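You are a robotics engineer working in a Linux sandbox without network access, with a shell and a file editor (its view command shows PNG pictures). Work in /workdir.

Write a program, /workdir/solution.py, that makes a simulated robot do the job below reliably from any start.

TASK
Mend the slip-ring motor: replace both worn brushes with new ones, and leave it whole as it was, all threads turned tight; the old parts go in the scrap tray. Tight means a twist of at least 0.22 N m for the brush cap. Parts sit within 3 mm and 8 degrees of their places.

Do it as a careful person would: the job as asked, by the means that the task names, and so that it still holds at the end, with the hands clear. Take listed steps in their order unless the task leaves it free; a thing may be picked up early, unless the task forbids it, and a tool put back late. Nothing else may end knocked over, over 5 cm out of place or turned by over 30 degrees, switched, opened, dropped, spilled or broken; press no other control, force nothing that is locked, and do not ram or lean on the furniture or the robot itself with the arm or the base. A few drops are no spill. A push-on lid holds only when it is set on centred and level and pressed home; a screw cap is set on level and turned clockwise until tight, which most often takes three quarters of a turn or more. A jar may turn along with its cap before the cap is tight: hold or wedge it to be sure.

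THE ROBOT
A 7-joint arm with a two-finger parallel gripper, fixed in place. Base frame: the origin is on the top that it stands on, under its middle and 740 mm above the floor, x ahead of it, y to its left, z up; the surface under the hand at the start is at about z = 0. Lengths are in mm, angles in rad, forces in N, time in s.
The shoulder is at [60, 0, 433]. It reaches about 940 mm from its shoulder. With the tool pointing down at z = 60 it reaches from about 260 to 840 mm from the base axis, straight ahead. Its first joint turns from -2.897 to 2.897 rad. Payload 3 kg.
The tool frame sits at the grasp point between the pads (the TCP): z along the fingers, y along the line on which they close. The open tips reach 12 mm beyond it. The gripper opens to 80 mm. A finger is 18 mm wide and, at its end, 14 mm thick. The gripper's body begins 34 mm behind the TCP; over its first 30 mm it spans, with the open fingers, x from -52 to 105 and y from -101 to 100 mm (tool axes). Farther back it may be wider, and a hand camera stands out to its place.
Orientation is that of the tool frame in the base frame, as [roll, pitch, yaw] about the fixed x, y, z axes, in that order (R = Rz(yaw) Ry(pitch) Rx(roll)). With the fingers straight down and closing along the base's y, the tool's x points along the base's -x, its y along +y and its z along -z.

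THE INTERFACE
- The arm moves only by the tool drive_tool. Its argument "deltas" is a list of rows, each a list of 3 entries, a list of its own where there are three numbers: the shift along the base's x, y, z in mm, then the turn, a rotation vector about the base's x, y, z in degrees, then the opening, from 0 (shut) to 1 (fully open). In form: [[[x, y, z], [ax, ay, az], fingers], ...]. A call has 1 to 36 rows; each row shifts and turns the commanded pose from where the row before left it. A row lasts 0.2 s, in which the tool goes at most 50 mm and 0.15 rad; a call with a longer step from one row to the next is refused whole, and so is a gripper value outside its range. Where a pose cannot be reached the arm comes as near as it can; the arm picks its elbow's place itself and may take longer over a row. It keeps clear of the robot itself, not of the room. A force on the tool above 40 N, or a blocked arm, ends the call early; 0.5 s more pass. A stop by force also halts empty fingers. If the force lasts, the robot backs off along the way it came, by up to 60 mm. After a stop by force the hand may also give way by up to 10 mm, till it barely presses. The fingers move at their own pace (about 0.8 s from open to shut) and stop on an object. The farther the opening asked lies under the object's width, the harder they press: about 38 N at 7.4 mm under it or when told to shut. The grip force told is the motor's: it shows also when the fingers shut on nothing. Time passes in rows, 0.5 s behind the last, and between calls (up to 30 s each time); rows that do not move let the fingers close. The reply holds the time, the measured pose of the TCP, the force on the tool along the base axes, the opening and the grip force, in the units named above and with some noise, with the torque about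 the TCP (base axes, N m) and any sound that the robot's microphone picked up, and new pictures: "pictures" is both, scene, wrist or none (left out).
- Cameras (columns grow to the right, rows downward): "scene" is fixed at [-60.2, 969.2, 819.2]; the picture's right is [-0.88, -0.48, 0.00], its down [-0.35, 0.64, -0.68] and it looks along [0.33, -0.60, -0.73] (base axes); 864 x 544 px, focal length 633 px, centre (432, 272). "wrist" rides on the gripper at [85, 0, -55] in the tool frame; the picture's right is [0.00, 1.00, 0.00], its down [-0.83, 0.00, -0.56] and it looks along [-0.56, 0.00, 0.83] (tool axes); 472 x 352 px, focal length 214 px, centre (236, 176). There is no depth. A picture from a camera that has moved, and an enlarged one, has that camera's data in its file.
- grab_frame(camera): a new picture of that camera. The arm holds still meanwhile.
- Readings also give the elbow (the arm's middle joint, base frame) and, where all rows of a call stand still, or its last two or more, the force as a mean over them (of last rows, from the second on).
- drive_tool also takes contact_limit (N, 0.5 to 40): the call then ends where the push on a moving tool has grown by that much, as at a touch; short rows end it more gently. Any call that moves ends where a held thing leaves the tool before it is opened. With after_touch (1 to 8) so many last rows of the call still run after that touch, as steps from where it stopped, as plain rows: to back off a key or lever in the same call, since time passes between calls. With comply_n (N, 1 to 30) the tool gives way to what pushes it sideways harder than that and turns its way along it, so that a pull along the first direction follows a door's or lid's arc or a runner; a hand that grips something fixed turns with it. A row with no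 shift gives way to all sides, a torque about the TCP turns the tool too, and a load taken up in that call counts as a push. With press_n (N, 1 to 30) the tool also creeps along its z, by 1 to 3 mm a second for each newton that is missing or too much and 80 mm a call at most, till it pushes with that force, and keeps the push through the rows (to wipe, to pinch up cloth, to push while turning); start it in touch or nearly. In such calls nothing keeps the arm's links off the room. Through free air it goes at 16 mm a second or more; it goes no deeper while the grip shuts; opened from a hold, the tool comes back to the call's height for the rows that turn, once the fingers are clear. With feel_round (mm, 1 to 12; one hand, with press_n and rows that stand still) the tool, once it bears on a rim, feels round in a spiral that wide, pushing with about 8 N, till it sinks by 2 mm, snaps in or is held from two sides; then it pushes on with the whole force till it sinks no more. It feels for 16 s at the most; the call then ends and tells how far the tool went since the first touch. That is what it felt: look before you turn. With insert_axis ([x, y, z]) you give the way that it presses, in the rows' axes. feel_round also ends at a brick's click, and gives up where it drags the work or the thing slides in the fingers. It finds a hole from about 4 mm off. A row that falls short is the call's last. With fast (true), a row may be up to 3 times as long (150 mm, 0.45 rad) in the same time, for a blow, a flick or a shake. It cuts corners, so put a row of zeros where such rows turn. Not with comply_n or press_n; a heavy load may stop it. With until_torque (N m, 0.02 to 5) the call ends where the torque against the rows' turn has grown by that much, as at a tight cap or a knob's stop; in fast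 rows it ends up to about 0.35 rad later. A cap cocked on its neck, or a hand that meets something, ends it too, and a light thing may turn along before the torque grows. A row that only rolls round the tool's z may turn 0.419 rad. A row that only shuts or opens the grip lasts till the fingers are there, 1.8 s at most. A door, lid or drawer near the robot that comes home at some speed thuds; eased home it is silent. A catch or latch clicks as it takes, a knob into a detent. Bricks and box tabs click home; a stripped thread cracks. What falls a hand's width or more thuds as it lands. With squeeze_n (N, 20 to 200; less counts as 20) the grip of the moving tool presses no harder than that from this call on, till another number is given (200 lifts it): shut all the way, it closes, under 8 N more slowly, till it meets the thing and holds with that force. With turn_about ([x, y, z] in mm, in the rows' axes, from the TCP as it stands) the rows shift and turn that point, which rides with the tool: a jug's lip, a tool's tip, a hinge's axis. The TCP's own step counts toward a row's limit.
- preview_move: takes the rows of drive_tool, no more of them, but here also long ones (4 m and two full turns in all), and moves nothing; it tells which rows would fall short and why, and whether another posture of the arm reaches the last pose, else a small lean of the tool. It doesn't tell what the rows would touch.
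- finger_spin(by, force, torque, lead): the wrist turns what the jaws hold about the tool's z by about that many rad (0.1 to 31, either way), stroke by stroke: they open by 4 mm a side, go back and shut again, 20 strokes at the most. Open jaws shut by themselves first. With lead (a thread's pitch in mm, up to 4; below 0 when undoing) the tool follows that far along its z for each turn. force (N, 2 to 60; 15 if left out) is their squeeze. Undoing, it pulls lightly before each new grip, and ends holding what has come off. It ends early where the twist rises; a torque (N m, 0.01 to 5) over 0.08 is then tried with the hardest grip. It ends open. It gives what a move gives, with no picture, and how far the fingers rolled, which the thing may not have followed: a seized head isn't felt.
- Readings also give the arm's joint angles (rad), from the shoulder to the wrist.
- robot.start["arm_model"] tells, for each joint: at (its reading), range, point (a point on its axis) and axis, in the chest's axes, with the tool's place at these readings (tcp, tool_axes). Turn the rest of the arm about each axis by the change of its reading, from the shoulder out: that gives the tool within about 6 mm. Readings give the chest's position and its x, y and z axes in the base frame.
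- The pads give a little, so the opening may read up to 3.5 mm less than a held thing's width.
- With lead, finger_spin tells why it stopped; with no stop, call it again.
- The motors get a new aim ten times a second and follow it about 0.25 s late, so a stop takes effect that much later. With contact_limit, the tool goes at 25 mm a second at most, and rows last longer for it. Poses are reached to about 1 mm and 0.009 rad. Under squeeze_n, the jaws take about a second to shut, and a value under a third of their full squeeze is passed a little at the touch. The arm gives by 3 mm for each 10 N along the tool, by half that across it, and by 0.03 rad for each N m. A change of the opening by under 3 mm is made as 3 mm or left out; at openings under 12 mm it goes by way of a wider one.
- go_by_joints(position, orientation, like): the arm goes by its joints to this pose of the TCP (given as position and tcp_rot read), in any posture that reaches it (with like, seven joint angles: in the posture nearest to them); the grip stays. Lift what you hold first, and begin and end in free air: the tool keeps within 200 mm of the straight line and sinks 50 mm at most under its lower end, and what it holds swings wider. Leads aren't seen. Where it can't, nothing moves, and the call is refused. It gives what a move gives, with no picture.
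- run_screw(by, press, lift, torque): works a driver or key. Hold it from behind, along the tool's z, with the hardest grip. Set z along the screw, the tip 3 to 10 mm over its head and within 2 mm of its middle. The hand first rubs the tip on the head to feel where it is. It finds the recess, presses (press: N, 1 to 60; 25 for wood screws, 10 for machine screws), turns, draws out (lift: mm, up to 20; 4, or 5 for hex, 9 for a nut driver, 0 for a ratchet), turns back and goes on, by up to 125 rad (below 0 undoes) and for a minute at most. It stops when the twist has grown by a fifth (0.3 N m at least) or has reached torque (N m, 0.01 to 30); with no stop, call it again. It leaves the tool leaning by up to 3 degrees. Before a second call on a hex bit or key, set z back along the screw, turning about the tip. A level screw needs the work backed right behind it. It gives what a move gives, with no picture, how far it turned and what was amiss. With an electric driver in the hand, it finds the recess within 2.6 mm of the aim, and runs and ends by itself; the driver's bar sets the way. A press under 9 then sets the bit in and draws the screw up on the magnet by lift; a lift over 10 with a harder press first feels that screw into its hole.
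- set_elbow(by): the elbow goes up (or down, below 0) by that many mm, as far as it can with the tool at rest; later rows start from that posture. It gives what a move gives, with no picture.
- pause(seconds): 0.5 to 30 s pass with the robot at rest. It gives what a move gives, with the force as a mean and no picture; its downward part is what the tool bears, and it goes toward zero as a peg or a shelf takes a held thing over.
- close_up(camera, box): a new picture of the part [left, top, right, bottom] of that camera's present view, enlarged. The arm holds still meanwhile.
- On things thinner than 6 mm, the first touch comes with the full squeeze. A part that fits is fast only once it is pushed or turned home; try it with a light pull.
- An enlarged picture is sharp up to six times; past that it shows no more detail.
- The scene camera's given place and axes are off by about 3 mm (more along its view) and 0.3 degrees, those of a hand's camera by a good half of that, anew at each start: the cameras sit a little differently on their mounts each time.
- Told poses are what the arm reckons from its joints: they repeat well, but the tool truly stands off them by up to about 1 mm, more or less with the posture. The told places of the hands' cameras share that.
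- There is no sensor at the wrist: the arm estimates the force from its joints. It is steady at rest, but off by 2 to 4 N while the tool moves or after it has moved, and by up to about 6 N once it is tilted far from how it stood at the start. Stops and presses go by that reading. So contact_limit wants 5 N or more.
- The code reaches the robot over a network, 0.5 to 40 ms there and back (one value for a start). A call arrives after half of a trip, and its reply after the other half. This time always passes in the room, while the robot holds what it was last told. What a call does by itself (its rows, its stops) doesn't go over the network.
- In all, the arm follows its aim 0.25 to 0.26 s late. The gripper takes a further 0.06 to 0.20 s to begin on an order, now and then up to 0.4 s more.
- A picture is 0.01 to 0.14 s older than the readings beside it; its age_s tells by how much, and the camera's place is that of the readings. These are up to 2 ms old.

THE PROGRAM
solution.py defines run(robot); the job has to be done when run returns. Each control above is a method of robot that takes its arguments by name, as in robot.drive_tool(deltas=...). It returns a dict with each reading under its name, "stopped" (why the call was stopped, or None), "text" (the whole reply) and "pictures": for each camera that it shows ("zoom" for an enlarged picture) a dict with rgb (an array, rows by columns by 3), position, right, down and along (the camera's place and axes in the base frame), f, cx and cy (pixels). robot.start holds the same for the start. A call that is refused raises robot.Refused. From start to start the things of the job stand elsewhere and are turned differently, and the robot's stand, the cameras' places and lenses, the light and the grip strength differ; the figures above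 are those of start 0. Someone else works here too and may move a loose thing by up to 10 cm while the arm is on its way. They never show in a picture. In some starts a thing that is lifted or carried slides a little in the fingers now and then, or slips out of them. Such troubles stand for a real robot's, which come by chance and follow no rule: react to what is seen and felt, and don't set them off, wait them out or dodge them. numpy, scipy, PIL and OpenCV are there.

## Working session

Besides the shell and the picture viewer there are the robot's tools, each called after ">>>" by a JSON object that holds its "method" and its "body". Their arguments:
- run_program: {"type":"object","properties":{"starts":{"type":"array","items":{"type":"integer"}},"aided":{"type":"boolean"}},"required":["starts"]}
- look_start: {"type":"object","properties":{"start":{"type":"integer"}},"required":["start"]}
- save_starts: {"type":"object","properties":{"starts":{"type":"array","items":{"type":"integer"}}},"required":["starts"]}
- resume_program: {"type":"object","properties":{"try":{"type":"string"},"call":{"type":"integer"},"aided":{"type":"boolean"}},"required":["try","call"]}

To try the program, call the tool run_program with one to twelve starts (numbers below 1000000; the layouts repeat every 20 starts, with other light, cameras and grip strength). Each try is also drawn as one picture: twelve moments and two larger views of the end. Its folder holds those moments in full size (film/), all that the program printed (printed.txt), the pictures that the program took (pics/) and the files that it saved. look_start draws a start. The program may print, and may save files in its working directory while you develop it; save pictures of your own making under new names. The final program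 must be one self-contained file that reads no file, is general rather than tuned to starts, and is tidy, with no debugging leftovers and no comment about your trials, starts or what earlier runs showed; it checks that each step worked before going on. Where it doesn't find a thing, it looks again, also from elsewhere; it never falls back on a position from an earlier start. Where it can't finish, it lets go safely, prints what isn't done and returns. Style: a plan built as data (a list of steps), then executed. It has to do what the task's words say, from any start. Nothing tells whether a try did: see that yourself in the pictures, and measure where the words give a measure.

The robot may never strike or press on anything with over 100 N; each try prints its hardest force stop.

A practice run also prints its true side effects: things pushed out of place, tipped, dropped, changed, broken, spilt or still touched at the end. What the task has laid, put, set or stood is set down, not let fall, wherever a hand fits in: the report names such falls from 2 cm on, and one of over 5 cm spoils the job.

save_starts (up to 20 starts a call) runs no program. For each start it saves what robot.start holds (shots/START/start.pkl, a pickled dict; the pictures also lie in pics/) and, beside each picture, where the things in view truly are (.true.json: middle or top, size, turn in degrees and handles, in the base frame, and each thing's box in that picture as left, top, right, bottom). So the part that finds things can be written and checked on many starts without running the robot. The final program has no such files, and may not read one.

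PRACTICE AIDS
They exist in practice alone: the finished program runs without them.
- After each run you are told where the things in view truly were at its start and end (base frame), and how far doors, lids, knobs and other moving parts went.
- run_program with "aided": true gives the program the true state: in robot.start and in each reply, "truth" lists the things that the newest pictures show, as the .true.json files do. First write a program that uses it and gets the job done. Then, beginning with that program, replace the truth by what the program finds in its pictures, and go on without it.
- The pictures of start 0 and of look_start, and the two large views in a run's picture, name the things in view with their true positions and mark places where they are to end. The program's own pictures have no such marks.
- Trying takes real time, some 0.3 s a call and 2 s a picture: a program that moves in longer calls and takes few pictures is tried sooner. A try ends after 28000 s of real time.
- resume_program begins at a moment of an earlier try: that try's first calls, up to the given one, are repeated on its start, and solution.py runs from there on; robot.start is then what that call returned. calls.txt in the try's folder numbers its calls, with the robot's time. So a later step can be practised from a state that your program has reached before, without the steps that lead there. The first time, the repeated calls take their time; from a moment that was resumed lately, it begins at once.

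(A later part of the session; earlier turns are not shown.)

>>> {"method": "run_program", "body": {"starts": [20,21,22,23,25,29,32,33,36,38,39,27], "aided": true}}

```text
start 20: the program ran to its end; ended at 105 s after 28 calls; force stops 0; side effects: none; picture: runs/024_start20/film.png
truly, at the start (base frame, mm): new brush middle [320.0, 232.0, 27.0], turned -90.0 degrees; new brush middle [320.0, 188.0, 27.0], turned -90.0 degrees; brush cap middle [310.0, 380.0, 135.0], turned -90.0 degrees; scrap tray top [280.0, 710.0, 6.0], turned -90.0 degrees
truly, at the end (base frame, mm): new brush middle [320.0, 232.0, 27.0], turned -90.0 degrees; new brush middle [320.0, 188.0, 27.0], turned -90.0 degrees; brush cap middle [131.0, 355.0, 17.0], turned 88.0 degrees; worn brush middle [310.0, 390.0, 125.0], turned -90.0 degrees; worn brush middle [310.0, 370.0, 125.0], turned -90.0 degrees; scrap tray top [280.0, 710.0, 6.0], turned -90.0 degrees; leaflet middle [502.0, 448.0, 133.0], turned -91.0 degrees; scrap tray middle [280.0, 710.0, 20.0], turned -90.0 degrees
Trouble with 'take the cap off': the part slipped out of the fingers
end_right(*self.bench.find(CAP, [*self.arm.left[CAP][:1], self.bench.motor.p]))
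                          ~~~~~~~~~~~~~~~^^^^^^^^^^^^^^^^^^^^^^^^^^^^^^^^^^^^^^^^^^^^^^^^^^^^
  File "solution.py", line 941, in find
    views = self.look_from_two_sides(np.vstack([extent(Pose(end), 45, 0) for end in ray[[0, -1]]]))
  File "solution.py", line 930, in look_from_two_sides
    costs += 60 * np.maximum(2 - np.abs(wrap(ALL_ROUND - arm.pose.heading)), 0)
numpy._core._exceptions._UFuncOutputCastingError: Cannot cast ufunc 'add' output from dtype('float64') to dtype('int64') with casting rule 'same_kind'

CHAOS #18 cap park_cap/put/feel/shift [131. 360.  31.]

start 21: the program ran to its end; ended at 170 s after 61 calls; force stops 0; side effects: none; picture: runs/024_start21/film.png
truly, at the start (base frame, mm): new brush middle [370.0, 282.0, 27.0], turned -90.0 degrees; new brush middle [370.0, 238.0, 27.0], turned -90.0 degrees; brush cap middle [360.0, 430.0, 135.0], turned -90.0 degrees; scrap tray top [330.0, 760.0, 6.0], turned -90.0 degrees
truly, at the end (base frame, mm): new brush middle [370.0, 282.0, 27.0], turned -90.0 degrees; new brush middle [370.0, 238.0, 27.0], turned -90.0 degrees; brush cap middle [200.0, 401.0, 17.0], turned -149.0 degrees; worn brush middle [331.0, 739.0, 29.0], turned -90.0 degrees; worn brush middle [333.0, 768.0, 11.0], turned -95.0 degrees; scrap tray top [330.0, 761.0, 6.0], turned -90.0 degrees; leaflet middle [620.0, 412.0, 133.0], turned -108.0 degrees
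elf.fetch_new_brush()
  File "solution.py", line 1260, in fetch_new_brush
    brush, _ = self.bench.find(NEW_BRUSH, places)
               ~~~~~~~~~~~~~~~^^^^^^^^^^^^^^^^^^^
  File "solution.py", line 941, in find
    views = self.look_from_two_sides(np.vstack([extent(Pose(end), 45, 0) for end in ray[[0, -1]]]))
  File "solution.py", line 930, in look_from_two_sides
    costs += 60 * np.maximum(2 - np.abs(wrap(ALL_ROUND - arm.pose.heading)), 0)
numpy._core._exceptions._UFuncOutputCastingError: Cannot cast ufunc 'add' output from dtype('float64') to dtype('int64') with casting rule 'same_kind'

start 22: the program ran to its end; ended at 98 s after 27 calls; force stops 0; side effects: none; picture: runs/024_start22/film.png
truly, at the start (base frame, mm): new brush middle [370.0, 232.0, 27.0], turned -90.0 degrees; new brush middle [370.0, 188.0, 27.0], turned -90.0 degrees; brush cap middle [360.0, 380.0, 135.0], turned -90.0 degrees; scrap tray top [330.0, 710.0, 6.0], turned -90.0 degrees
truly, at the end (base frame, mm): new brush middle [370.0, 232.0, 27.0], turned -90.0 degrees; new brush middle [370.0, 188.0, 27.0], turned -90.0 degrees; brush cap middle [360.0, 380.0, 140.0], turned 111.0 degrees; scrap tray top [330.0, 710.0, 6.0], turned -90.0 degrees; leaflet middle [610.0, 528.0, 133.0], turned -97.0 degrees; scrap tray middle [330.0, 710.0, 20.0], turned -90.0 degrees
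Trouble with 'take the cap off': the part slipped out of the fingers
end_right(*self.bench.find(CAP, [*self.arm.left[CAP][:1], self.bench.motor.p]))
                          ~~~~~~~~~~~~~~~^^^^^^^^^^^^^^^^^^^^^^^^^^^^^^^^^^^^^^^^^^^^^^^^^^^^
  File "solution.py", line 941, in find
    views = self.look_from_two_sides(np.vstack([extent(Pose(end), 45, 0) for end in ray[[0, -1]]]))
  File "solution.py", line 930, in look_from_two_sides
    costs += 60 * np.maximum(2 - np.abs(wrap(ALL_ROUND - arm.pose.heading)), 0)
numpy._core._exceptions._UFuncOutputCastingError: Cannot cast ufunc 'add' output from dtype('float64') to dtype('int64') with casting rule 'same_kind'

start 23: the program ran to its end; ended at 207 s after 102 calls; force stops 0; side effects: none; picture: runs/024_start23/film.png
truly, at the start (base frame, mm): new brush middle [370.0, 182.0, 27.0], turned -90.0 degrees; new brush middle [370.0, 138.0, 27.0], turned -90.0 degrees; brush cap middle [360.0, 330.0, 135.0], turned -90.0 degrees; scrap tray top [330.0, 660.0, 6.0], turned -90.0 degrees
truly, at the end (base frame, mm): new brush middle [370.0, 182.0, 27.0], turned -90.0 degrees; new brush middle [370.0, 138.0, 27.0], turned -90.0 degrees; brush cap middle [161.0, 350.0, 17.0], turned 62.0 degrees; worn brush middle [330.0, 639.0, 29.0], turned -90.0 degrees; worn brush middle [330.0, 683.0, 29.0], turned -90.0 degrees; scrap tray top [330.0, 660.0, 6.0], turned -90.0 degrees; leaflet middle [596.0, 318.0, 133.0], turned -85.0 degrees
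elf.fetch_new_brush()
  File "solution.py", line 1260, in fetch_new_brush
    brush, _ = self.bench.find(NEW_BRUSH, places)
               ~~~~~~~~~~~~~~~^^^^^^^^^^^^^^^^^^^
  File "solution.py", line 941, in find
    views = self.look_from_two_sides(np.vstack([extent(Pose(end), 45, 0) for end in ray[[0, -1]]]))
  File "solution.py", line 930, in look_from_two_sides
    costs += 60 * np.maximum(2 - np.abs(wrap(ALL_ROUND - arm.pose.heading)), 0)
numpy._core._exceptions._UFuncOutputCastingError: Cannot cast ufunc 'add' output from dtype('float64') to dtype('int64') with casting rule 'same_kind'

start 25: the program ran to its end; ended at 167 s after 60 calls; force stops 0; side effects: none; picture: runs/024_start25/film.png
truly, at the start (base frame, mm): new brush middle [370.0, 132.0, 27.0], turned -90.0 degrees; new brush middle [370.0, 88.0, 27.0], turned -90.0 degrees; brush cap middle [360.0, 280.0, 135.0], turned -90.0 degrees; scrap tray top [330.0, 610.0, 6.0], turned -90.0 degrees; leaflet middle [614.0, 256.0, 133.0], turned -84.0 degrees
truly, at the end (base frame, mm): new brush middle [370.0, 132.0, 27.0], turned -90.0 degrees; new brush middle [370.0, 88.0, 27.0], turned -90.0 degrees; brush cap middle [160.0, 351.0, 17.0], turned 90.0 degrees; worn brush middle [330.0, 589.0, 29.0], turned -90.0 degrees; worn brush middle [331.0, 632.0, 29.0], turned -90.0 degrees; scrap tray top [330.0, 610.0, 6.0], turned -90.0 degrees; leaflet middle [614.0, 256.0, 133.0], turned -84.0 degrees
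elf.fetch_new_brush()
  File "solution.py", line 1260, in fetch_new_brush
    brush, _ = self.bench.find(NEW_BRUSH, places)
               ~~~~~~~~~~~~~~~^^^^^^^^^^^^^^^^^^^
  File "solution.py", line 941, in find
    views = self.look_from_two_sides(np.vstack([extent(Pose(end), 45, 0) for end in ray[[0, -1]]]))
  File "solution.py", line 930, in look_from_two_sides
    costs += 60 * np.maximum(2 - np.abs(wrap(ALL_ROUND - arm.pose.heading)), 0)
numpy._core._exceptions._UFuncOutputCastingError: Cannot cast ufunc 'add' output from dtype('float64') to dtype('int64') with casting rule 'same_kind'

start 29: the program ran to its end; ended at 185 s after 71 calls; force stops 0; side effects: none; picture: runs/024_start29/film.png
truly, at the start (base frame, mm): new brush middle [426.0, -97.0, 27.0], turned -135.0 degrees; new brush middle [395.0, -129.0, 27.0], turned -135.0 degrees; brush cap middle [523.0, 14.0, 135.0], turned -135.0 degrees; scrap tray top [735.0, 269.0, 6.0], turned -135.0 degrees; leaflet middle [732.0, -135.0, 133.0], turned -121.0 degrees
truly, at the end (base frame, mm): new brush middle [426.0, -97.0, 27.0], turned -135.0 degrees; new brush middle [395.0, -129.0, 27.0], turned -135.0 degrees; brush cap middle [390.0, 150.0, 17.0], turned 30.0 degrees; worn brush middle [721.0, 254.0, 29.0], turned -135.0 degrees; worn brush middle [751.0, 283.0, 29.0], turned -135.0 degrees; scrap tray top [735.0, 269.0, 6.0], turned -135.0 degrees; leaflet middle [732.0, -135.0, 133.0], turned -121.0 degrees
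Trouble with 'scrap the first worn brush': the part slipped out of the fingers
elf.fetch_new_brush()
  File "solution.py", line 1260, in fetch_new_brush
    brush, _ = self.bench.find(NEW_BRUSH, places)
               ~~~~~~~~~~~~~~~^^^^^^^^^^^^^^^^^^^
  File "solution.py", line 941, in find
    views = self.look_from_two_sides(np.vstack([extent(Pose(end), 45, 0) for end in ray[[0, -1]]]))
  File "solution.py", line 930, in look_from_two_sides
    costs += 60 * np.maximum(2 - np.abs(wrap(ALL_ROUND - arm.pose.heading)), 0)
numpy._core._exceptions._UFuncOutputCastingError: Cannot cast ufunc 'add' output from dtype('float64') to dtype('int64') with casting rule 'same_kind'

CHAOS #30 worn brush scrap_brush/draw_up/feel/shift [516.   8. 166.]

start 32: the program ran to its end; ended at 165 s after 64 calls; force stops 0; side effects: none; picture: runs/024_start32/film.png
truly, at the start (base frame, mm): new brush middle [320.0, 132.0, 27.0], turned -90.0 degrees; new brush middle [320.0, 88.0, 27.0], turned -90.0 degrees; brush cap middle [310.0, 280.0, 135.0], turned -90.0 degrees; scrap tray top [280.0, 610.0, 6.0], turned -90.0 degrees; leaflet middle [515.0, 372.0, 133.0], turned -100.0 degrees
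truly, at the end (base frame, mm): new brush middle [320.0, 132.0, 27.0], turned -90.0 degrees; new brush middle [320.0, 88.0, 27.0], turned -90.0 degrees; brush cap middle [111.0, 359.0, 17.0], turned 91.0 degrees; worn brush middle [212.0, 420.0, 5.0], turned -163.0 degrees; worn brush middle [280.0, 632.0, 29.0], turned -90.0 degrees; scrap tray top [280.0, 610.0, 6.0], turned -90.0 degrees; leaflet middle [515.0, 372.0, 133.0], turned -100.0 degrees
Trouble with 'scrap the first worn brush': the part slipped out of the fingers
Trouble with 'scrap the second worn brush': the part slipped out of the fingers
elf.fetch_new_brush()
  File "solution.py", line 1260, in fetch_new_brush
    brush, _ = self.bench.find(NEW_BRUSH, places)
               ~~~~~~~~~~~~~~~^^^^^^^^^^^^^^^^^^^
  File "solution.py", line 941, in find
    views = self.look_from_two_sides(np.vstack([extent(Pose(end), 45, 0) for end in ray[[0, -1]]]))
  File "solution.py", line 930, in look_from_two_sides
    costs += 60 * np.maximum(2 - np.abs(wrap(ALL_ROUND - arm.pose.heading)), 0)
numpy._core._exceptions._UFuncOutputCastingError: Cannot cast ufunc 'add' output from dtype('float64') to dtype('int64') with casting rule 'same_kind'

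CHAOS #36 worn brush scrap_brush/lay_in_tray/put/feel/shift [280. 632.  84.]

start 33: the program ran to its end; ended at 205 s after 69 calls; force stops 0; side effects: brush worn2 was dropped, not set down; picture: runs/024_start33/film.png
truly, at the start (base frame, mm): new brush middle [699.0, -176.0, 27.0], turned -45.0 degrees; new brush middle [730.0, -207.0, 27.0], turned -45.0 degrees; brush cap middle [587.0, -78.0, 135.0], turned -45.0 degrees; scrap tray top [332.0, 134.0, 6.0], turned -45.0 degrees; leaflet middle [806.0, 21.0, 133.0], turned -29.0 degrees
truly, at the end (base frame, mm): new brush middle [699.0, -176.0, 27.0], turned -45.0 degrees; new brush middle [730.0, -207.0, 27.0], turned -45.0 degrees; brush cap middle [552.0, -210.0, 17.0], turned 54.0 degrees; worn brush middle [346.0, 121.0, 29.0], turned 134.0 degrees; worn brush middle [301.0, 157.0, 11.0], turned -19.0 degrees; scrap tray top [332.0, 134.0, 6.0], turned -45.0 degrees; leaflet middle [806.0, 21.0, 133.0], turned -29.0 degrees
Trouble with 'scrap the first worn brush': the part slipped out of the fingers
Trouble with 'scrap the second worn brush': the part slipped out of the fingers
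elf.fetch_new_brush()
  File "solution.py", line 1260, in fetch_new_brush
    brush, _ = self.bench.find(NEW_BRUSH, places)
               ~~~~~~~~~~~~~~~^^^^^^^^^^^^^^^^^^^
  File "solution.py", line 941, in find
    views = self.look_from_two_sides(np.vstack([extent(Pose(end), 45, 0) for end in ray[[0, -1]]]))
  File "solution.py", line 930, in look_from_two_sides
    costs += 60 * np.maximum(2 - np.abs(wrap(ALL_ROUND - arm.pose.heading)), 0)
numpy._core._exceptions._UFuncOutputCastingError: Cannot cast ufunc 'add' output from dtype('float64') to dtype('int64') with casting rule 'same_kind'

CHAOS #37 worn brush scrap_brush/lay_in_tray/put/travel [316. 150. 124.]

start 36: the program ran to its end; ended at 170 s after 61 calls; force stops 0; side effects: none; picture: runs/024_start36/film.png
truly, at the start (base frame, mm): new brush middle [182.0, -270.0, 27.0], turned -180.0 degrees; new brush middle [138.0, -270.0, 27.0], turned -180.0 degrees; brush cap middle [330.0, -260.0, 135.0], turned -180.0 degrees; scrap tray top [660.0, -230.0, 6.0], turned -180.0 degrees; leaflet middle [228.0, -453.0, 133.0], turned 176.0 degrees
truly, at the end (base frame, mm): new brush middle [182.0, -270.0, 27.0], turned -180.0 degrees; new brush middle [138.0, -270.0, 27.0], turned -180.0 degrees; brush cap middle [334.0, -205.0, 17.0], turned 41.0 degrees; worn brush middle [340.0, -260.0, 125.0], turned -180.0 degrees; worn brush middle [320.0, -260.0, 125.0], turned 180.0 degrees; scrap tray top [660.0, -230.0, 6.0], turned -180.0 degrees; leaflet middle [228.0, -453.0, 133.0], turned 176.0 degrees; scrap tray middle [660.0, -230.0, 20.0], turned -180.0 degrees
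Trouble with 'take the cap off': the part slipped out of the fingers
Trouble with 'take the cap off': the hand cannot get there
Trouble with 'take the cap off': the hand cannot get there
Trouble with 'take the cap off': the hand cannot get there
Trouble with 'take the cap off': the hand cannot get there
Not done: take the cap off; scrap the first worn brush; scrap the second worn brush; fit the first new brush; fit the second new brush; screw the cap on; see both worn brushes in the tray
112s #31 park_cap/grip_fallen_cap/pick/easiest: the hand cannot get there
129s #40 park_cap/grip_fallen_cap/pick/easiest: the hand cannot get there
145s #49 park_cap/grip_fallen_cap/pick/easiest: the hand cannot get there
162s #58 park_cap/grip_fallen_cap/pick/easiest: the hand cannot get there

start 38: the program ran to its end; ended at 191 s after 67 calls; force stops 0; side effects: brush worn2 was dropped, not set down; brush worn1 was dropped, not set down; picture: runs/024_start38/film.png
truly, at the start (base frame, mm): new brush middle [82.0, -320.0, 27.0], turned -180.0 degrees; new brush middle [38.0, -320.0, 27.0], turned -180.0 degrees; brush cap middle [230.0, -310.0, 135.0], turned -180.0 degrees; scrap tray top [560.0, -280.0, 6.0], turned -180.0 degrees; leaflet middle [292.0, -543.0, 133.0], turned -179.0 degrees; scrap tray middle [560.0, -280.0, 20.0], turned -180.0 degrees
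truly, at the end (base frame, mm): new brush middle [82.0, -320.0, 27.0], turned -180.0 degrees; new brush middle [38.0, -320.0, 27.0], turned -180.0 degrees; brush cap middle [409.0, -100.0, 17.0], turned -179.0 degrees; worn brush middle [582.0, -282.0, 29.0], turned 179.0 degrees; worn brush middle [421.0, -173.0, 5.0], turned 67.0 degrees; scrap tray top [560.0, -280.0, 6.0], turned -180.0 degrees; leaflet middle [292.0, -543.0, 133.0], turned -179.0 degrees
Trouble with 'scrap the first worn brush': the part slipped out of the fingers
Trouble with 'scrap the second worn brush': the part slipped out of the fingers
elf.fetch_new_brush()
  File "solution.py", line 1260, in fetch_new_brush
    brush, _ = self.bench.find(NEW_BRUSH, places)
               ~~~~~~~~~~~~~~~^^^^^^^^^^^^^^^^^^^
  File "solution.py", line 941, in find
    views = self.look_from_two_sides(np.vstack([extent(Pose(end), 45, 0) for end in ray[[0, -1]]]))
  File "solution.py", line 930, in look_from_two_sides
    costs += 60 * np.maximum(2 - np.abs(wrap(ALL_ROUND - arm.pose.heading)), 0)
numpy._core._exceptions._UFuncOutputCastingError: Cannot cast ufunc 'add' output from dtype('float64') to dtype('int64') with casting rule 'same_kind'

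CHAOS #36 worn brush scrap_brush/step_aside/travel [ 449. -174.  115.]
CHAOS #56 worn brush scrap_brush/lay_in_tray/put/travel [ 583. -283.  100.]

start 39: the program ran to its end; ended at 103 s after 30 calls; force stops 0; side effects: none; picture: runs/024_start39/film.png
truly, at the start (base frame, mm): new brush middle [182.0, -270.0, 27.0], turned 180.0 degrees; new brush middle [138.0, -270.0, 27.0], turned 180.0 degrees; brush cap middle [330.0, -260.0, 135.0], turned 180.0 degrees; scrap tray top [660.0, -230.0, 6.0], turned 180.0 degrees; scrap tray middle [660.0, -230.0, 20.0], turned 180.0 degrees
truly, at the end (base frame, mm): new brush middle [182.0, -270.0, 27.0], turned 180.0 degrees; new brush middle [138.0, -270.0, 27.0], turned 180.0 degrees; brush cap middle [406.0, -158.0, 17.0], turned -1.0 degrees; worn brush middle [340.0, -260.0, 125.0], turned -180.0 degrees; worn brush middle [320.0, -260.0, 125.0], turned 180.0 degrees; scrap tray middle [660.0, -230.0, 20.0], turned 180.0 degrees; leaflet middle [443.0, -498.0, 133.0], turned -162.0 degrees
Trouble with 'take the cap off': the part slipped out of the fingers
end_right(*self.bench.find(CAP, [*self.arm.left[CAP][:1], self.bench.motor.p]))
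                          ~~~~~~~~~~~~~~~^^^^^^^^^^^^^^^^^^^^^^^^^^^^^^^^^^^^^^^^^^^^^^^^^^^^
  File "solution.py", line 941, in find
    views = self.look_from_two_sides(np.vstack([extent(Pose(end), 45, 0) for end in ray[[0, -1]]]))
  File "solution.py", line 930, in look_from_two_sides
    costs += 60 * np.maximum(2 - np.abs(wrap(ALL_ROUND - arm.pose.heading)), 0)
numpy._core._exceptions._UFuncOutputCastingError: Cannot cast ufunc 'add' output from dtype('float64') to dtype('int64') with casting rule 'same_kind'

start 27: the program ran to its end; ended at 169 s after 64 calls; force stops 0; side effects: none; picture: runs/024_start27/film.png
truly, at the start (base frame, mm): new brush middle [270.0, 282.0, 27.0], turned -90.0 degrees; new brush middle [270.0, 238.0, 27.0], turned -90.0 degrees; brush cap middle [260.0, 430.0, 135.0], turned -90.0 degrees; scrap tray top [230.0, 760.0, 6.0], turned -90.0 degrees; leaflet middle [528.0, 444.0, 133.0], turned -84.0 degrees; scrap tray middle [230.0, 760.0, 20.0], turned -90.0 degrees
truly, at the end (base frame, mm): new brush middle [270.0, 282.0, 27.0], turned -90.0 degrees; new brush middle [270.0, 238.0, 27.0], turned -90.0 degrees; brush cap middle [110.0, 371.0, 17.0], turned -149.0 degrees; worn brush middle [209.0, 805.0, 29.0], turned -90.0 degrees; worn brush middle [207.0, 432.0, 8.0], turned 15.0 degrees; scrap tray top [230.0, 760.0, 6.0], turned -90.0 degrees; leaflet middle [528.0, 444.0, 133.0], turned -84.0 degrees
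Trouble with 'scrap the first worn brush': the part slipped out of the fingers
Trouble with 'scrap the second worn brush': the part slipped out of the fingers
elf.fetch_new_brush()
  File "solution.py", line 1260, in fetch_new_brush
    brush, _ = self.bench.find(NEW_BRUSH, places)
               ~~~~~~~~~~~~~~~^^^^^^^^^^^^^^^^^^^
  File "solution.py", line 941, in find
    views = self.look_from_two_sides(np.vstack([extent(Pose(end), 45, 0) for end in ray[[0, -1]]]))
  File "solution.py", line 930, in look_from_two_sides
    costs += 60 * np.maximum(2 - np.abs(wrap(ALL_ROUND - arm.pose.heading)), 0)
numpy._core._exceptions._UFuncOutputCastingError: Cannot cast ufunc 'add' output from dtype('float64') to dtype('int64') with casting rule 'same_kind'
```

```bash
cd /workdir/dev; ls; wc -l p*.py; cat p1_head.py p4_arm.py
```

```text
bak
base.py
build.sh
chaos.py
ed.py
geo.py
lg.sh
lib.py
mont.py
p1_head.py
p2_vision.py
p3_find.py
p4_arm.py
p5_bench.py
p6_job.py
t1.py
t10.py
t11.py
t2.py
t3.py
t4.py
t5.py
t6.py
t7.py
t8.py
t9.py
wrap.py
x1.py
x2.py
  128 p1_head.py
  236 p2_vision.py
  160 p3_find.py
  244 p4_arm.py
  205 p5_bench.py
  400 p6_job.py
 1373 total
"""Change both brushes of the slip-ring motor.

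Lengths are in mm, angles in rad. Things are found by their colours and then placed exactly by fitting
their edges in enlarged pictures of the hand camera, which is first calibrated on the fingers.
"""
import collections
import contextlib
import itertools

import cv2
import numpy as np
from scipy import ndimage
from scipy.spatial.transform import Rotation

X, Y, Z = np.eye(3)
NOTHING = np.zeros((0, 3))

# The arm.
STAND_PLATE, TRUNK_RADIUS = ((-205, -135, 0), (145, 220, 105)), 95.0
JOINT_MARGINS, LEAST_BEND = (0.1, 0.1, 0.1, 0.03, 0.1, 0.1), 0.8
ROLL_MIDDLE, ROLL_REACH, ELBOW_DRIFT = -0.78, 2.65, 0.6
ALL_ROUND = np.arange(12) * np.pi / 6

# The hand, in tool axes.
CAMERA_PLACE, CAMERA_AIM = (85.0, 0.0, -55.0), (0.0, 0.0, 70.0)
FULL_OPENING = 80.0
FINGER_TIP, FINGER_HALF_WIDTH, FINGER_THICKNESS = 12.0, 9.0, 14.0
PAD_FRONT, PAD_TOP = 9.2, -6.35
PAD_SEAM_FRONT, PAD_SEAM_TOP = 9.2, 7.9     # how far behind the pad's face it meets the white finger

# The parts. The motor's frame lies on the bench under the cap, with x towards the shaft.
CAP_RADIUS, CAP_HEIGHT, CAP_CHAMFER, CAP_SEATED_TOP, THREAD_PITCH = 27.0, 33.0, 2.0, 152.0, 2.0
HOLDER_RADIUS, HOLDER_TOP, THREAD_START = 22.0, 130.0, 124.5
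SLOTS, SLOT_THICKNESS, SLOT_WIDTH, SLOT_CHAMFER = (-10.0, 10.0), 10.5, 16.5, 1.0
MOTOR_AXIS_HEIGHT = 66.0
MOTOR_DRUMS = ((-43, 50, 41), (48, 184, 61), (184, 218, 8))     # from x, to x, radius
MOTOR_FEET = (58, -78, 0), (165, 78, 20)
WALL_DISTANCE = 340.0       # the back wall and its ledge are farther than this from the motor's axis
BRUSH_THICKNESS, BRUSH_WIDTH, BRUSH_LENGTH, HEAD_HEIGHT, BEVEL = 10.0, 16.0, 46.0, 10.0, 0.4
NEW_CARBON, WORN_CARBON, CARBON_PLAY = 24.0, 12.0, 0.2
BRUSH_TOP_IN_MOTOR, BRUSH_TOP_IN_RACK = 148.0, 50.0
TRAY_SIZE, TRAY_RIM, TRAY_FLOOR = (120.0, 100.0), 40.0, 6.0
LEAFLET_WIDTH, LEAFLET_HEIGHT, LEAFLET_LEAN, LEAFLET_DEPTH = 425.0, 262.0, 145.0, 195.0
CAP_GRIP_DEPTH, BRUSH_GRIP_DEPTH = 11.0, 3.0     # of the TCP under a part's top
LYING_GRIP_TILT, BENCH_TILTS = np.radians(38), np.radians([-24, -12, 0, 15, 30, 42, 50])

ATTEMPTS = 5


class Trouble(Exception):
    """A step did not work out."""


class NoWay(Trouble):
    """The hand has no room at a place, or the arm does not reach it."""


# ---------------------------------------------------------------- geometry

def unit(v):
    return v / np.linalg.norm(v, axis=-1, keepdims=True)


def wrap(angle):
    return (angle + np.pi) % (2 * np.pi) - np.pi


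def turn(rotation_vector):
    return Rotation.from_rotvec(rotation_vector).as_matrix()


def heading_of(v):
    return np.arctan2(v[1], v[0])


def at_height(point, z):
    return np.array([point[0], point[1], z])


def grid(*axes):
    return np.stack(np.meshgrid(*axes, indexing="ij"), -1).reshape(-1, len(axes)).astype(float)


def hanging(heading, tilt=0.0):
    """Axes with z down and x at the heading; a tilt swings z towards the heading and raises x."""
    return turn(Z * heading) @ np.diag([1.0, -1.0, -1.0]) @ turn(Y * tilt)


class Pose:
    """A frame: origin p, and axes as the columns of R."""

    def __init__(self, p, R=np.eye(3)):
        self.p, self.R = np.array(p, float), R

    def __call__(self, points):
        return np.asarray(points, float) @ self.R.T + self.p

    def __matmul__(self, other):
        return Pose(self(other.p), self.R @ other.R)

    def inverse(self):
        return Pose(-self.p @ self.R, self.R.T)

    def shifted(self, by):
        return Pose(self.p + by, self.R)

    @property
    def heading(self):
        """The heading of x, also where a hanging frame is tilted about its y."""
        return heading_of(np.cross(self.R[:, 1], Z * np.sign(self.R[2, 2])))


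def blend(start, end, share):
    rotation = Rotation.from_matrix(end.R @ start.R.T).as_rotvec()
    return Pose(start.p + share * (end.p - start.p), turn(share * rotation) @ start.R)


def on_bench(point, heading):
    return Pose(at_height(point, 0), turn(Z * heading))


def box_distance(points, low, high):
    outside = np.maximum(np.asarray(low) - points, points - np.asarray(high))
    return np.linalg.norm(np.maximum(outside, 0), axis=-1) + np.minimum(outside.max(-1), 0)


def cylinder_distance(radial, along, radius, start, end):
    return box_distance(np.stack([radial, along], -1), (-radius, start), (radius, end))


# ---------------------------------------------------------------- the arm

def lean_and_heading(pose):
    """A hanging frame as the rotation vector that leans it from upright, and its heading before that."""
    axis = np.cross(-Z, pose.R[:, 2])
    lean = axis / (np.linalg.norm(axis) + 1e-12) * np.arctan2(np.linalg.norm(axis), -pose.R[2, 2])
    return lean, heading_of(turn(-lean) @ pose.R[:, 0])


def roll_at(pose):
    """About where the last joint stands with the tool at this pose."""
    return ROLL_MIDDLE + wrap(np.pi + heading_of(pose.p) - lean_and_heading(pose)[1] - ROLL_MIDDLE)


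def way_between(start, end, step, roll):
    """Poses from start to end, a row apart at most, and where the last joint then stands if it began at roll."""
    (lean, heading), (end_lean, end_heading) = lean_and_heading(start), lean_and_heading(end)
    swing, sweep = wrap(end_heading - heading), wrap(heading_of(end.p) - heading_of(start.p))
    if abs(swing) + abs(sweep) > 0.3:
        swing += 2 * np.pi * np.round((roll + sweep - swing - ROLL_MIDDLE) / (2 * np.pi))
    angle = abs(swing) + np.linalg.norm(end_lean - lean)
    count = int(max(np.linalg.norm(end.p - start.p) / step, angle / 0.14)) + 1
    poses = [Pose(start.p + t * (end.p - start.p), turn(lean + t * (end_lean - lean)) @ hanging(heading + t * swing))
             for t in np.arange(1, count + 1) / count]
    return poses, roll + sweep - swing


def hand_points():
    """Points on the gripper's body, the hand camera and the wrist."""
    return np.vstack([grid([-35, 0, 35], np.linspace(-101, 101, 9), [-34, -64, -100]),
                      grid([-52], [-35, 0, 35], [-45, -64, -100]),
                      grid([70, 105], [-25, 25], [-34, -75]),
                      *[circle(60, z, 8)[:, :3] for z in (-130, -170, -210)]])


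def finger_points(gap):
    offsets = gap / 2 + np.array([0, FINGER_THICKNESS])
    return np.vstack([grid([-FINGER_HALF_WIDTH, FINGER_HALF_WIDTH], np.r_[offsets, -offsets], [FINGER_TIP, -6]),
                      grid([-12, 12], [-offsets[1] - 14, offsets[1] + 14], [-22])])


class Joints:
    """The arm's kinematics."""

    def __init__(self, start):
        model = start["arm_model"]
        chest = Pose(start["chest position"], np.transpose(start["chest axes"]))
        self.angles, self.limits = np.array(model["at"]), np.array(model["range"])
        self.points, self.axes = chest(model["point"]), np.array(model["axis"]) @ chest.R.T
        self.tool = chest @ Pose(model["tcp"], np.transpose(model["tool_axes"]))

    def forward(self, angles):
        """The tool's pose, and a point on each joint's axis and that axis."""
        link, points, axes = Pose(0 * Z), [], []
        for point, axis, rotation in zip(self.points, self.axes, turn(self.axes * (angles - self.angles)[:, None])):
            points.append(link(point))
            axes.append(link.R @ axis)
            link = link @ Pose(point - rotation @ point, rotation)
        return link @ self.tool, np.array(points), np.array(axes)

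    def posture(self, target):
        """The angles that reach a pose with the elbow straight up, or None if the first six cannot or hardly can."""
        angles = np.array([heading_of(target.p - self.points[0]), 0.3, 0, 2.0, 0, 0.9, roll_at(target)])
        free = np.arange(7) != 2
        for _ in range(30):
            tool, points, axes = self.forward(angles)
            miss = np.r_[target.p - tool.p, 300 * Rotation.from_matrix(target.R @ tool.R.T).as_rotvec()]
            if np.linalg.norm(miss) < 0.5:
                room = np.minimum(angles - self.limits[:, 0], self.limits[:, 1] - angles)
                return angles if (room[:6] > JOINT_MARGINS).all() and angles[3] > LEAST_BEND else None
            slopes = np.hstack([np.cross(axes, tool.p - points), 300 * axes])[free]
            step = np.linalg.solve(slopes @ slopes.T + 100 * np.eye(6), slopes @ miss)
            angles[free] += step / max(1, np.abs(step).max() / 0.4)
        return None

    def reaches(self, target):
        angles = self.posture(target)
        return angles is not None and abs(angles[6] - ROLL_MIDDLE) < ROLL_REACH

    def within_reach(self, target):
        """The pose, leaning to or from the robot as far as the arm needs to get there."""
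        axis = np.cross(unit(at_height(target.p - self.points[0], 0)), Z)
        poses = (Pose(target.p, turn(np.radians(lean) * axis) @ target.R) for lean in sorted(range(-32, 33, 4), key=abs))
        return next((pose for pose in poses if self.posture(pose) is not None), target)


class Arm:
    """Moves the tool, works the fingers and takes pictures."""

    def __init__(self, robot):
        self.robot, self.reply, self.joints = robot, robot.start, Joints(robot.start)
        self.aim, self.opening = self.pose, FULL_OPENING
        self.held, self.held_width, self.load = None, 0.0, NOTHING      # a part, and its outline in tool axes
        self.left = collections.defaultdict(list)       # where each kind of part has left the fingers, latest first
        along = unit(np.subtract(CAMERA_AIM, CAMERA_PLACE))
        self.mount = Pose(CAMERA_PLACE, np.array([Y, np.cross(along, Y), along]).T)

    @property
    def pose(self):
        return Pose(self.reply["position"], Rotation.from_euler("xyz", self.reply["tcp_rot"]).as_matrix())

    @property
    def gap(self):
        return self.reply["finger_gap"]

    @property
    def roll(self):
        """What roll_at tells of the present pose, in the winding that the last joint is really in."""
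        joint = self.reply["joint angles"][6]
        return joint + wrap(roll_at(self.pose) - joint)

    def call(self, control, **arguments):
        """Use a control and tell why it stopped, if it did."""
        reply = getattr(self.robot, control)(**arguments)
        self.reply = {**self.reply, **reply}
        return reply["stopped"] or ""

    def move(self, *targets, step=40.0, rest=0, **options):
        """Go through the targets. Returns whether a touch ended the move."""
        here, roll, rows = self.aim, self.roll, []
        for target in targets:
            poses, roll = way_between(here, target, step, roll)
            for pose in poses:
                rotation = Rotation.from_matrix(pose.R @ here.R.T).as_rotvec(degrees=True)
                rows.append([(pose.p - here.p).tolist(), rotation.tolist(), self.opening / FULL_OPENING])
                here = pose
        rows += [[[0, 0, 0], [0, 0, 0], self.opening / FULL_OPENING]] * rest
        for first in range(0, len(rows), 36):
            stopped = self.call("drive_tool", deltas=rows[first:first + 36], **options)
            way = unit(here.p - self.aim.p + 1e-9)
            self.aim = self.pose if stopped else here
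            if self.held and ("left the tool" in stopped or abs(self.gap - self.held_width) > 5):
                self.part_with_load()
                raise Trouble("the part slipped out of the fingers")
            if "as much as was asked" in stopped:
                self.aim = here.shifted(way * ((self.pose.p - here.p) @ way))
                return True
            if stopped and "feel_round" not in options:
                raise Trouble(stopped)
        if np.linalg.norm(self.pose.p - self.aim.p) > 8:
            self.aim = self.pose
            raise Trouble("the arm does not reach its aim")
        if targets and not options:
            self.aim = blend(here, self.pose, 0.3)      # the arm's own aim is not told and drifts from the one kept here
        return False

    def shift(self, by, step=15.0, **options):
        return self.move(self.aim.shifted(by), step=step, **options)

    def feel(self, by, force=6.0):
        """Shift slowly so far or till a touch. Returns whether it was a touch."""
        return self.shift(by, step=3.0, contact_limit=force)

    def straighten(self):
        """Bring the elbow back over the arm, from where the rows let it drift. The tool strays on the way."""
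        for _ in range(2):
            if not self.joints.reaches(self.aim):
                return
            angles, wanted = np.array(self.reply["joint angles"]), self.joints.posture(self.aim)
            way = np.array([self.joints.forward(angles + t * (wanted - angles))[0].p for t in np.linspace(0, 1, 7)])
            stray = np.linalg.norm(way - way[0], axis=1).max()
            if stray < 50:
                break
            self.call("set_elbow", by=200)
        else:
            return
        if stray > 10:
            self.shift(1.5 * stray * Z, step=30)
        orientation = Rotation.from_matrix(self.aim.R).as_euler("xyz")
        with contextlib.suppress(self.robot.Refused):
            self.call("go_by_joints", position=self.aim.p.tolist(), orientation=orientation.tolist(), like=wanted.tolist())

    def spin(self, by, **options):
        """Turn what lies between the fingers until the wrist stops by itself. Returns why, and how far it rolled."""
        rolled, stopped = 0.0, ""
        while not stopped and abs(by - rolled) > 0.5:
            stopped = self.call("finger_spin", by=by - rolled, lead=np.sign(by) * THREAD_PITCH, **options)
            rolled += np.sign(by) * max(abs(self.reply["fingers rolled"]), 0.5)
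        self.aim = self.pose
        if "still held" not in stopped:
            self.opening = self.gap
            self.part_with_load()
        return stopped, abs(rolled)

    def part_with_load(self):
        if self.held:
            self.left[self.held].insert(0, self.pose(self.load.mean(0)))
        self.held, self.load = None, NOTHING

    def open(self, gap):
        self.opening = min(gap, FULL_OPENING)
        self.part_with_load()
        self.move(rest=3)

    def grip(self, part, pose, force=40.0):
        """Shut the fingers on a part that lies at this pose."""
        load = (self.pose.inverse() @ pose)(part.outline)
        self.opening = 0.0
        self.move(rest=3, squeeze_n=force)
        if not 0.4 * np.ptp(load[:, 1]) < self.gap < np.ptp(load[:, 1]) + 8:
            raise Trouble(f"the fingers missed the {part.name}")
        self.held, self.held_width, self.load = part, self.gap, load

    def view(self, picture, camera):
        if camera == "scene":
            return View(picture, camera_pose(picture))
        view, half = View(picture, self.pose @ self.mount), self.gap / 2
        for side in (-1, 1):
            view.cover(self.pose(np.vstack([grid([-11, 11], side * (half + np.array([-1, 16])), [14, -8]),
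                                            grid([-18, 18], side * (half + np.array([10, 36])), [-34])])))
        if self.held:
            view.cover(self.pose(1.2 * self.load))
        return view

    def look(self, camera="wrist"):
        self.call("grab_frame", camera=camera)
        return self.view(self.reply["pictures"][camera], camera)

    def look_at(self, points, margin=8):
        """An enlarged picture by the hand camera that takes in these points."""
        whole = self.view(self.robot.start["pictures"]["wrist"], "wrist")
        pixels = np.clip(whole.project(points), 0, whole.size)
        size = whole.size * np.clip(((np.ptp(pixels, axis=0) + 2 * margin) / whole.size).max(), 1 / 6, 1)
        corner = np.clip((pixels.min(0) + pixels.max(0) - size) / 2, 0, whole.size - size)
        self.call("close_up", camera="wrist", box=np.rint(np.r_[corner, corner + size]).astype(int).tolist())
        return self.view(self.reply["pictures"]["zoom"], "wrist")

    def calibrate(self):
        """Shift the hand camera's place till the fingers show where they are."""
        shape = finger_shape(self.gap)
        points = shape(None)[:, :3]
        for reach in (5.0, 1.0, 1.0):
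            tool = self.pose
            if reach > 1:
                views = [self.view(self.robot.start["pictures"]["wrist"], "wrist")]
            else:
                views = [self.look_at(tool(points[side * points[:, 1] > 0]), 20) for side in (-1, 1)]
            fingers, share = fit_edges(views, shape, tool, shifts(*(reach * tool.R.T)))
            self.mount = self.mount.shifted(-tool.inverse()(fingers.p))
            if reach == 1 and share > 0.7:
                return
        raise Trouble("the fingers are not seen clearly")
```

```bash
cd /workdir/dev; cat p5_bench.py
```

```text
# ---------------------------------------------------------------- the bench and getting about on it

class Bench:
    """What is known of the things on the bench, and moves and looks that keep clear of them."""

    AXIS = np.arange(-900, 901, 10)

    def __init__(self, arm):
        self.arm = arm
        self.motor = self.leaflet = self.tray = self.cap = self.bare_around = None

    def gaps(self, points):
        """How far each point is from the bench and from each large thing on it."""
        trunk = np.hypot(*(points - self.arm.joints.points[0]).T[:2]) - TRUNK_RADIUS
        gaps = {"bench": points[:, 2], "stand": np.minimum(box_distance(points, *STAND_PLATE), trunk)}
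        if self.motor:
            x, y, z = (local := self.motor.inverse()(points)).T
            drums = [cylinder_distance(np.hypot(y, z - MOTOR_AXIS_HEIGHT), x, radius, start, end)
                     for start, end, radius in MOTOR_DRUMS]
            gaps["motor"] = np.min([*drums, box_distance(local, *MOTOR_FEET)], 0)
            gaps["holder"] = cylinder_distance(np.hypot(x, y), z, CAP_RADIUS, MOTOR_AXIS_HEIGHT, CAP_SEATED_TOP)
            gaps["wall"] = y + WALL_DISTANCE
        if self.leaflet:
            local = self.leaflet.inverse()(points)
            block = box_distance(local, (-LEAFLET_WIDTH / 2, 0, 0), (LEAFLET_WIDTH / 2, LEAFLET_DEPTH, LEAFLET_HEIGHT))
            gaps["leaflet"] = np.maximum(block, local @ unit(np.array([0, -LEAFLET_HEIGHT, LEAFLET_LEAN])))
        if self.tray:
            half = np.array(TRAY_SIZE) / 2
            gaps["tray"] = box_distance(self.tray.inverse()(points), np.r_[-half, 0], np.r_[half, TRAY_RIM])
        if self.cap is not None:
            gaps["cap"] = cylinder_distance(np.hypot(*(points - self.cap).T[:2]), points[:, 2], CAP_RADIUS, 0, CAP_HEIGHT)
        return gaps

    def distance(self, points):
        return np.min(list(self.gaps(points).values()), 0)

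    def map_bare(self, views):
        """Note, for each place on the bench, how far around it the bench is bare."""
        points = grid(self.AXIS, self.AXIS, [0])
        bare = np.any([view.sample(view.mask("bench"), points) for view in views], 0)
        bare = ndimage.median_filter(bare.reshape(len(self.AXIS), -1), 3)
        self.bare_around = 10 * ndimage.distance_transform_edt(np.pad(bare, 1))[1:-1, 1:-1]

    def room(self, points):
        cells = np.rint((np.clip(points[..., :2], self.AXIS[0], self.AXIS[-1]) - self.AXIS[0]) / 10).astype(int)
        return self.bare_around[cells[..., 0], cells[..., 1]]

    def free_place(self, taken):
        """A spot of bare bench in easy reach, as wide as the hand, near the motor and off the places taken."""
        points = grid(self.AXIS, self.AXIS, [0])
        room = np.min([self.room(points), *[np.hypot(*(points - place).T[:2]) - CAP_RADIUS for place in taken]], 0)
        reach = np.hypot(*(points - self.arm.joints.points[0]).T[:2])
        worth = np.minimum(room, 140) - 0.1 * np.linalg.norm(points - self.motor.p, axis=1)
        best = np.where((reach > 360) & (reach < 620), worth, -np.inf).argmax()
        if room[best] < 50:
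            raise Trouble("there is no free place on the bench")
        return points[best]

    def check(self, pose):
        """For the tool at a pose: the room around the hand, whether it is low over clutter, and whether it is in reach."""
        hand = pose(hand_points())
        return self.distance(hand).min(), (self.room(hand[hand[:, 2] < 45]) < 15).any(), self.arm.joints.reaches(pose)

    def suits(self, pose, enough=10.0):
        room, over_clutter, in_reach = self.check(pose)
        return room > enough and in_reach and not over_clutter

    def easiest(self, poses, enough=25.0, costs=None):
        """Of these tool poses, one that the arm reaches and that has room for the hand, with little turning."""
        totals = np.zeros(len(poses)) if costs is None else np.array(costs, float)
        for index, pose in enumerate(poses):
            room, over_clutter, in_reach = self.check(pose)
            totals[index] += 1000 * (room < 4 or not in_reach) + 20 * over_clutter
            totals[index] += max(enough - room, 0) + abs(roll_at(pose) - self.arm.roll)
        if totals.min() >= 1000:
            raise NoWay("the hand cannot get there")
        return poses[totals.argmin()]

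    def travel(self, target):
        """Go up as far as needed, across, and down to the target."""
        arm, start = self.arm, self.arm.aim
        body = np.vstack([hand_points(), finger_points(arm.gap), arm.load])

        def leg(first, last):
            return [arm.joints.within_reach(pose) for pose in way_between(first, last, 33, arm.roll)[0]]

        lowest = max(start.p[2], target.p[2])
        for height in np.arange(lowest, max(lowest, LEAFLET_HEIGHT + 80) + 15, 15):
            over = [Pose(at_height(pose.p, height), pose.R) for pose in (start, target)]
            across = leg(*over)
            swept = np.vstack([pose(body) for pose in across])
            if self.distance(swept).min() > 15 and swept[:, 2].min() > BRUSH_TOP_IN_RACK + 15:
                break
        up = leg(start, over[0])
        if abs(arm.reply["joint angles"][2]) > ELBOW_DRIFT:
            arm.move(*up)
            arm.straighten()
            up = up[-1:]
        arm.move(*up, *across, *leg(over[1], target)[:-1], target, rest=1)

    def hover(self, point, headings=ALL_ROUND, back=0.0, costs=0.0):
        """Bring the tool over a point, or so far back from it that the camera looks more steeply down on it."""
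        body = np.vstack([hand_points(), finger_points(self.arm.gap), self.arm.load])
        poses = []
        for heading in headings:
            for rise in range(0, 250, 10):
                pose = self.arm.joints.within_reach(Pose(point + turn(Z * heading) @ (-back, 0, rise), hanging(heading)))
                if self.distance(pose(body)).min() > 15:
                    break
            poses.append(pose)
        self.travel(self.easiest(poses, enough=15, costs=costs + np.array([pose.p[2] / 10 for pose in poses])))

    def overlook(self, point):
        """Look out over a point from high up, with the camera on the robot's side."""
        way = unit(at_height(point, 0))
        place = way * np.clip(point @ way - 130, 340, 480) + 420 * Z
        self.arm.move(Pose(place, hanging(heading_of(-way))), rest=1)
        return self.arm.look()

    def lookouts(self, places):
        """Views from over these places and then from round about the motor, each with its place."""
        about = [self.motor([70 + 270 * np.cos(angle), 40 + 210 * np.sin(angle), 0]) for angle in ALL_ROUND[[3, 5, 1, 7, 11, 9]]]
        for place in [*places, *about]:
            try:
                self.hover(at_height(place, 200), back=10)
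            except NoWay:
                continue
            yield self.arm.look(), place

    def find_tray(self):
        for view, place in self.lookouts([self.tray.p]):
            score, tray = search(view, tray_template(), place, 240, 12)[0]
            if score > 0.85:
                self.tray = tray
                return view
        raise Trouble("the scrap tray is not found")

    def spots(self, view, part):
        """For each blob that may be such a part, the points of its ray where it may lie, close to what bears it."""
        mask = ndimage.binary_opening(view.mask(part.template[0][0]) & (view.blind == 0), np.ones((2, 2)))
        labels, count = ndimage.label(mask)
        for label in range(1, count + 1):
            pixels = np.argwhere(labels == label)[:, ::-1]
            ray = view.on_level(pixels.mean(0), np.arange(210, 1, -2.0)[:, None])
            hit = np.argmax(self.distance(ray) < 3)
            gaps, way = self.gaps(ray[hit:hit + 1]), ray[hit] - view.eye
            area = len(pixels) * (way @ view.axes[2] / view.focal) ** 2
            in_plain_view = view.contains(pixels, 1).all() and unit(way)[2] < -0.55
            if in_plain_view and 0.25 < area / part.area < 4 and min(gaps, key=gaps.get) not in part.not_on:
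                yield ray[max(hit - 28, 0):hit + 20]

    def look_from_two_sides(self, points):
        """Two enlarged pictures of these points, with nothing large in the way if that can be."""
        arm, middle, views = self.arm, points.mean(0), []
        rays = [np.linspace(middle, middle + turn(Z * heading) @ (60, 0, 140), 15)[3:] for heading in ALL_ROUND]
        costs = np.array([2 * max(15 - self.distance(ray).min(), 0) for ray in rays])
        for _ in range(2):
            self.hover(middle + 85 * Z, back=25, costs=costs)
            views.append(arm.look_at(points))
            costs += 60 * np.maximum(2 - np.abs(wrap(ALL_ROUND - arm.pose.heading)), 0)
        return views

    def find(self, part, places):
        """Look for a loose part, whichever way it lies. Returns its pose and the pictures that show it."""
        tried = []
        for view, place in self.lookouts(places):
            for ray in sorted(self.spots(view, part), key=lambda ray: np.hypot(*(ray.mean(0) - place)[:2])):
                if sum(np.linalg.norm(ray[-1] - other) < 25 for other in tried) < 2:
                    tried.append(ray[-1])
                    with contextlib.suppress(NoWay):
                        views = self.look_from_two_sides(np.vstack([extent(Pose(end), 45, 0) for end in ray[[0, -1]]]))
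                        score, rough = match([view, *views], part.template, ray)
                        pose, share = part.place(views, rough)
                        if score > 0.68 and share > 0.42:
                            return pose, views
        raise Trouble(f"the {part.name} is not found")

    def pick(self, part, pose, grasps, costs=None):
        """Grip a part by the easiest of the grasps."""
        arm, grasp = self.arm, self.easiest(grasps, costs=costs)
        way, local = grasp.R[:, 2], (grasp.inverse() @ pose)(part.outline)
        back = FINGER_TIP + 12 - local[:, 2].min()
        arm.open(np.abs(local[:, 1]).max() * 2.5 + 11)
        self.travel(grasp.shifted(-(back + 10) * way))
        arm.move(grasp.shifted(-back * way), step=10)
        if arm.feel(back * way) and (grasp.p - arm.pose.p) @ way > 4:
            raise Trouble(f"the fingers do not pass the {part.name}")
        arm.grip(part, pose)

    def put(self, spot, axes, above=30.0):
        """Set what is held down over a spot, with the tool's axes as the easiest of these, and draw back."""
        arm, poses = self.arm, []
        for R in axes:
            load, fingers = arm.load @ R.T, finger_points(arm.gap) @ R.T
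            poses.append(Pose(spot - at_height(load.mean(0), min(load[:, 2].min(), fingers[:, 2].min())), R))
        down = self.easiest(poses, enough=40)
        self.travel(down.shifted(above * Z))
        if not arm.feel(-(above + 12) * Z):
            raise Trouble(f"the {arm.held.name} does not come to rest")
        if arm.pose.p[2] > down.p[2] + 18:
            raise Trouble(f"something is in the way of the {arm.held.name}")
        arm.open(arm.gap * 1.3 + 6)
        arm.shift(-45 * down.R[:, 2])
```

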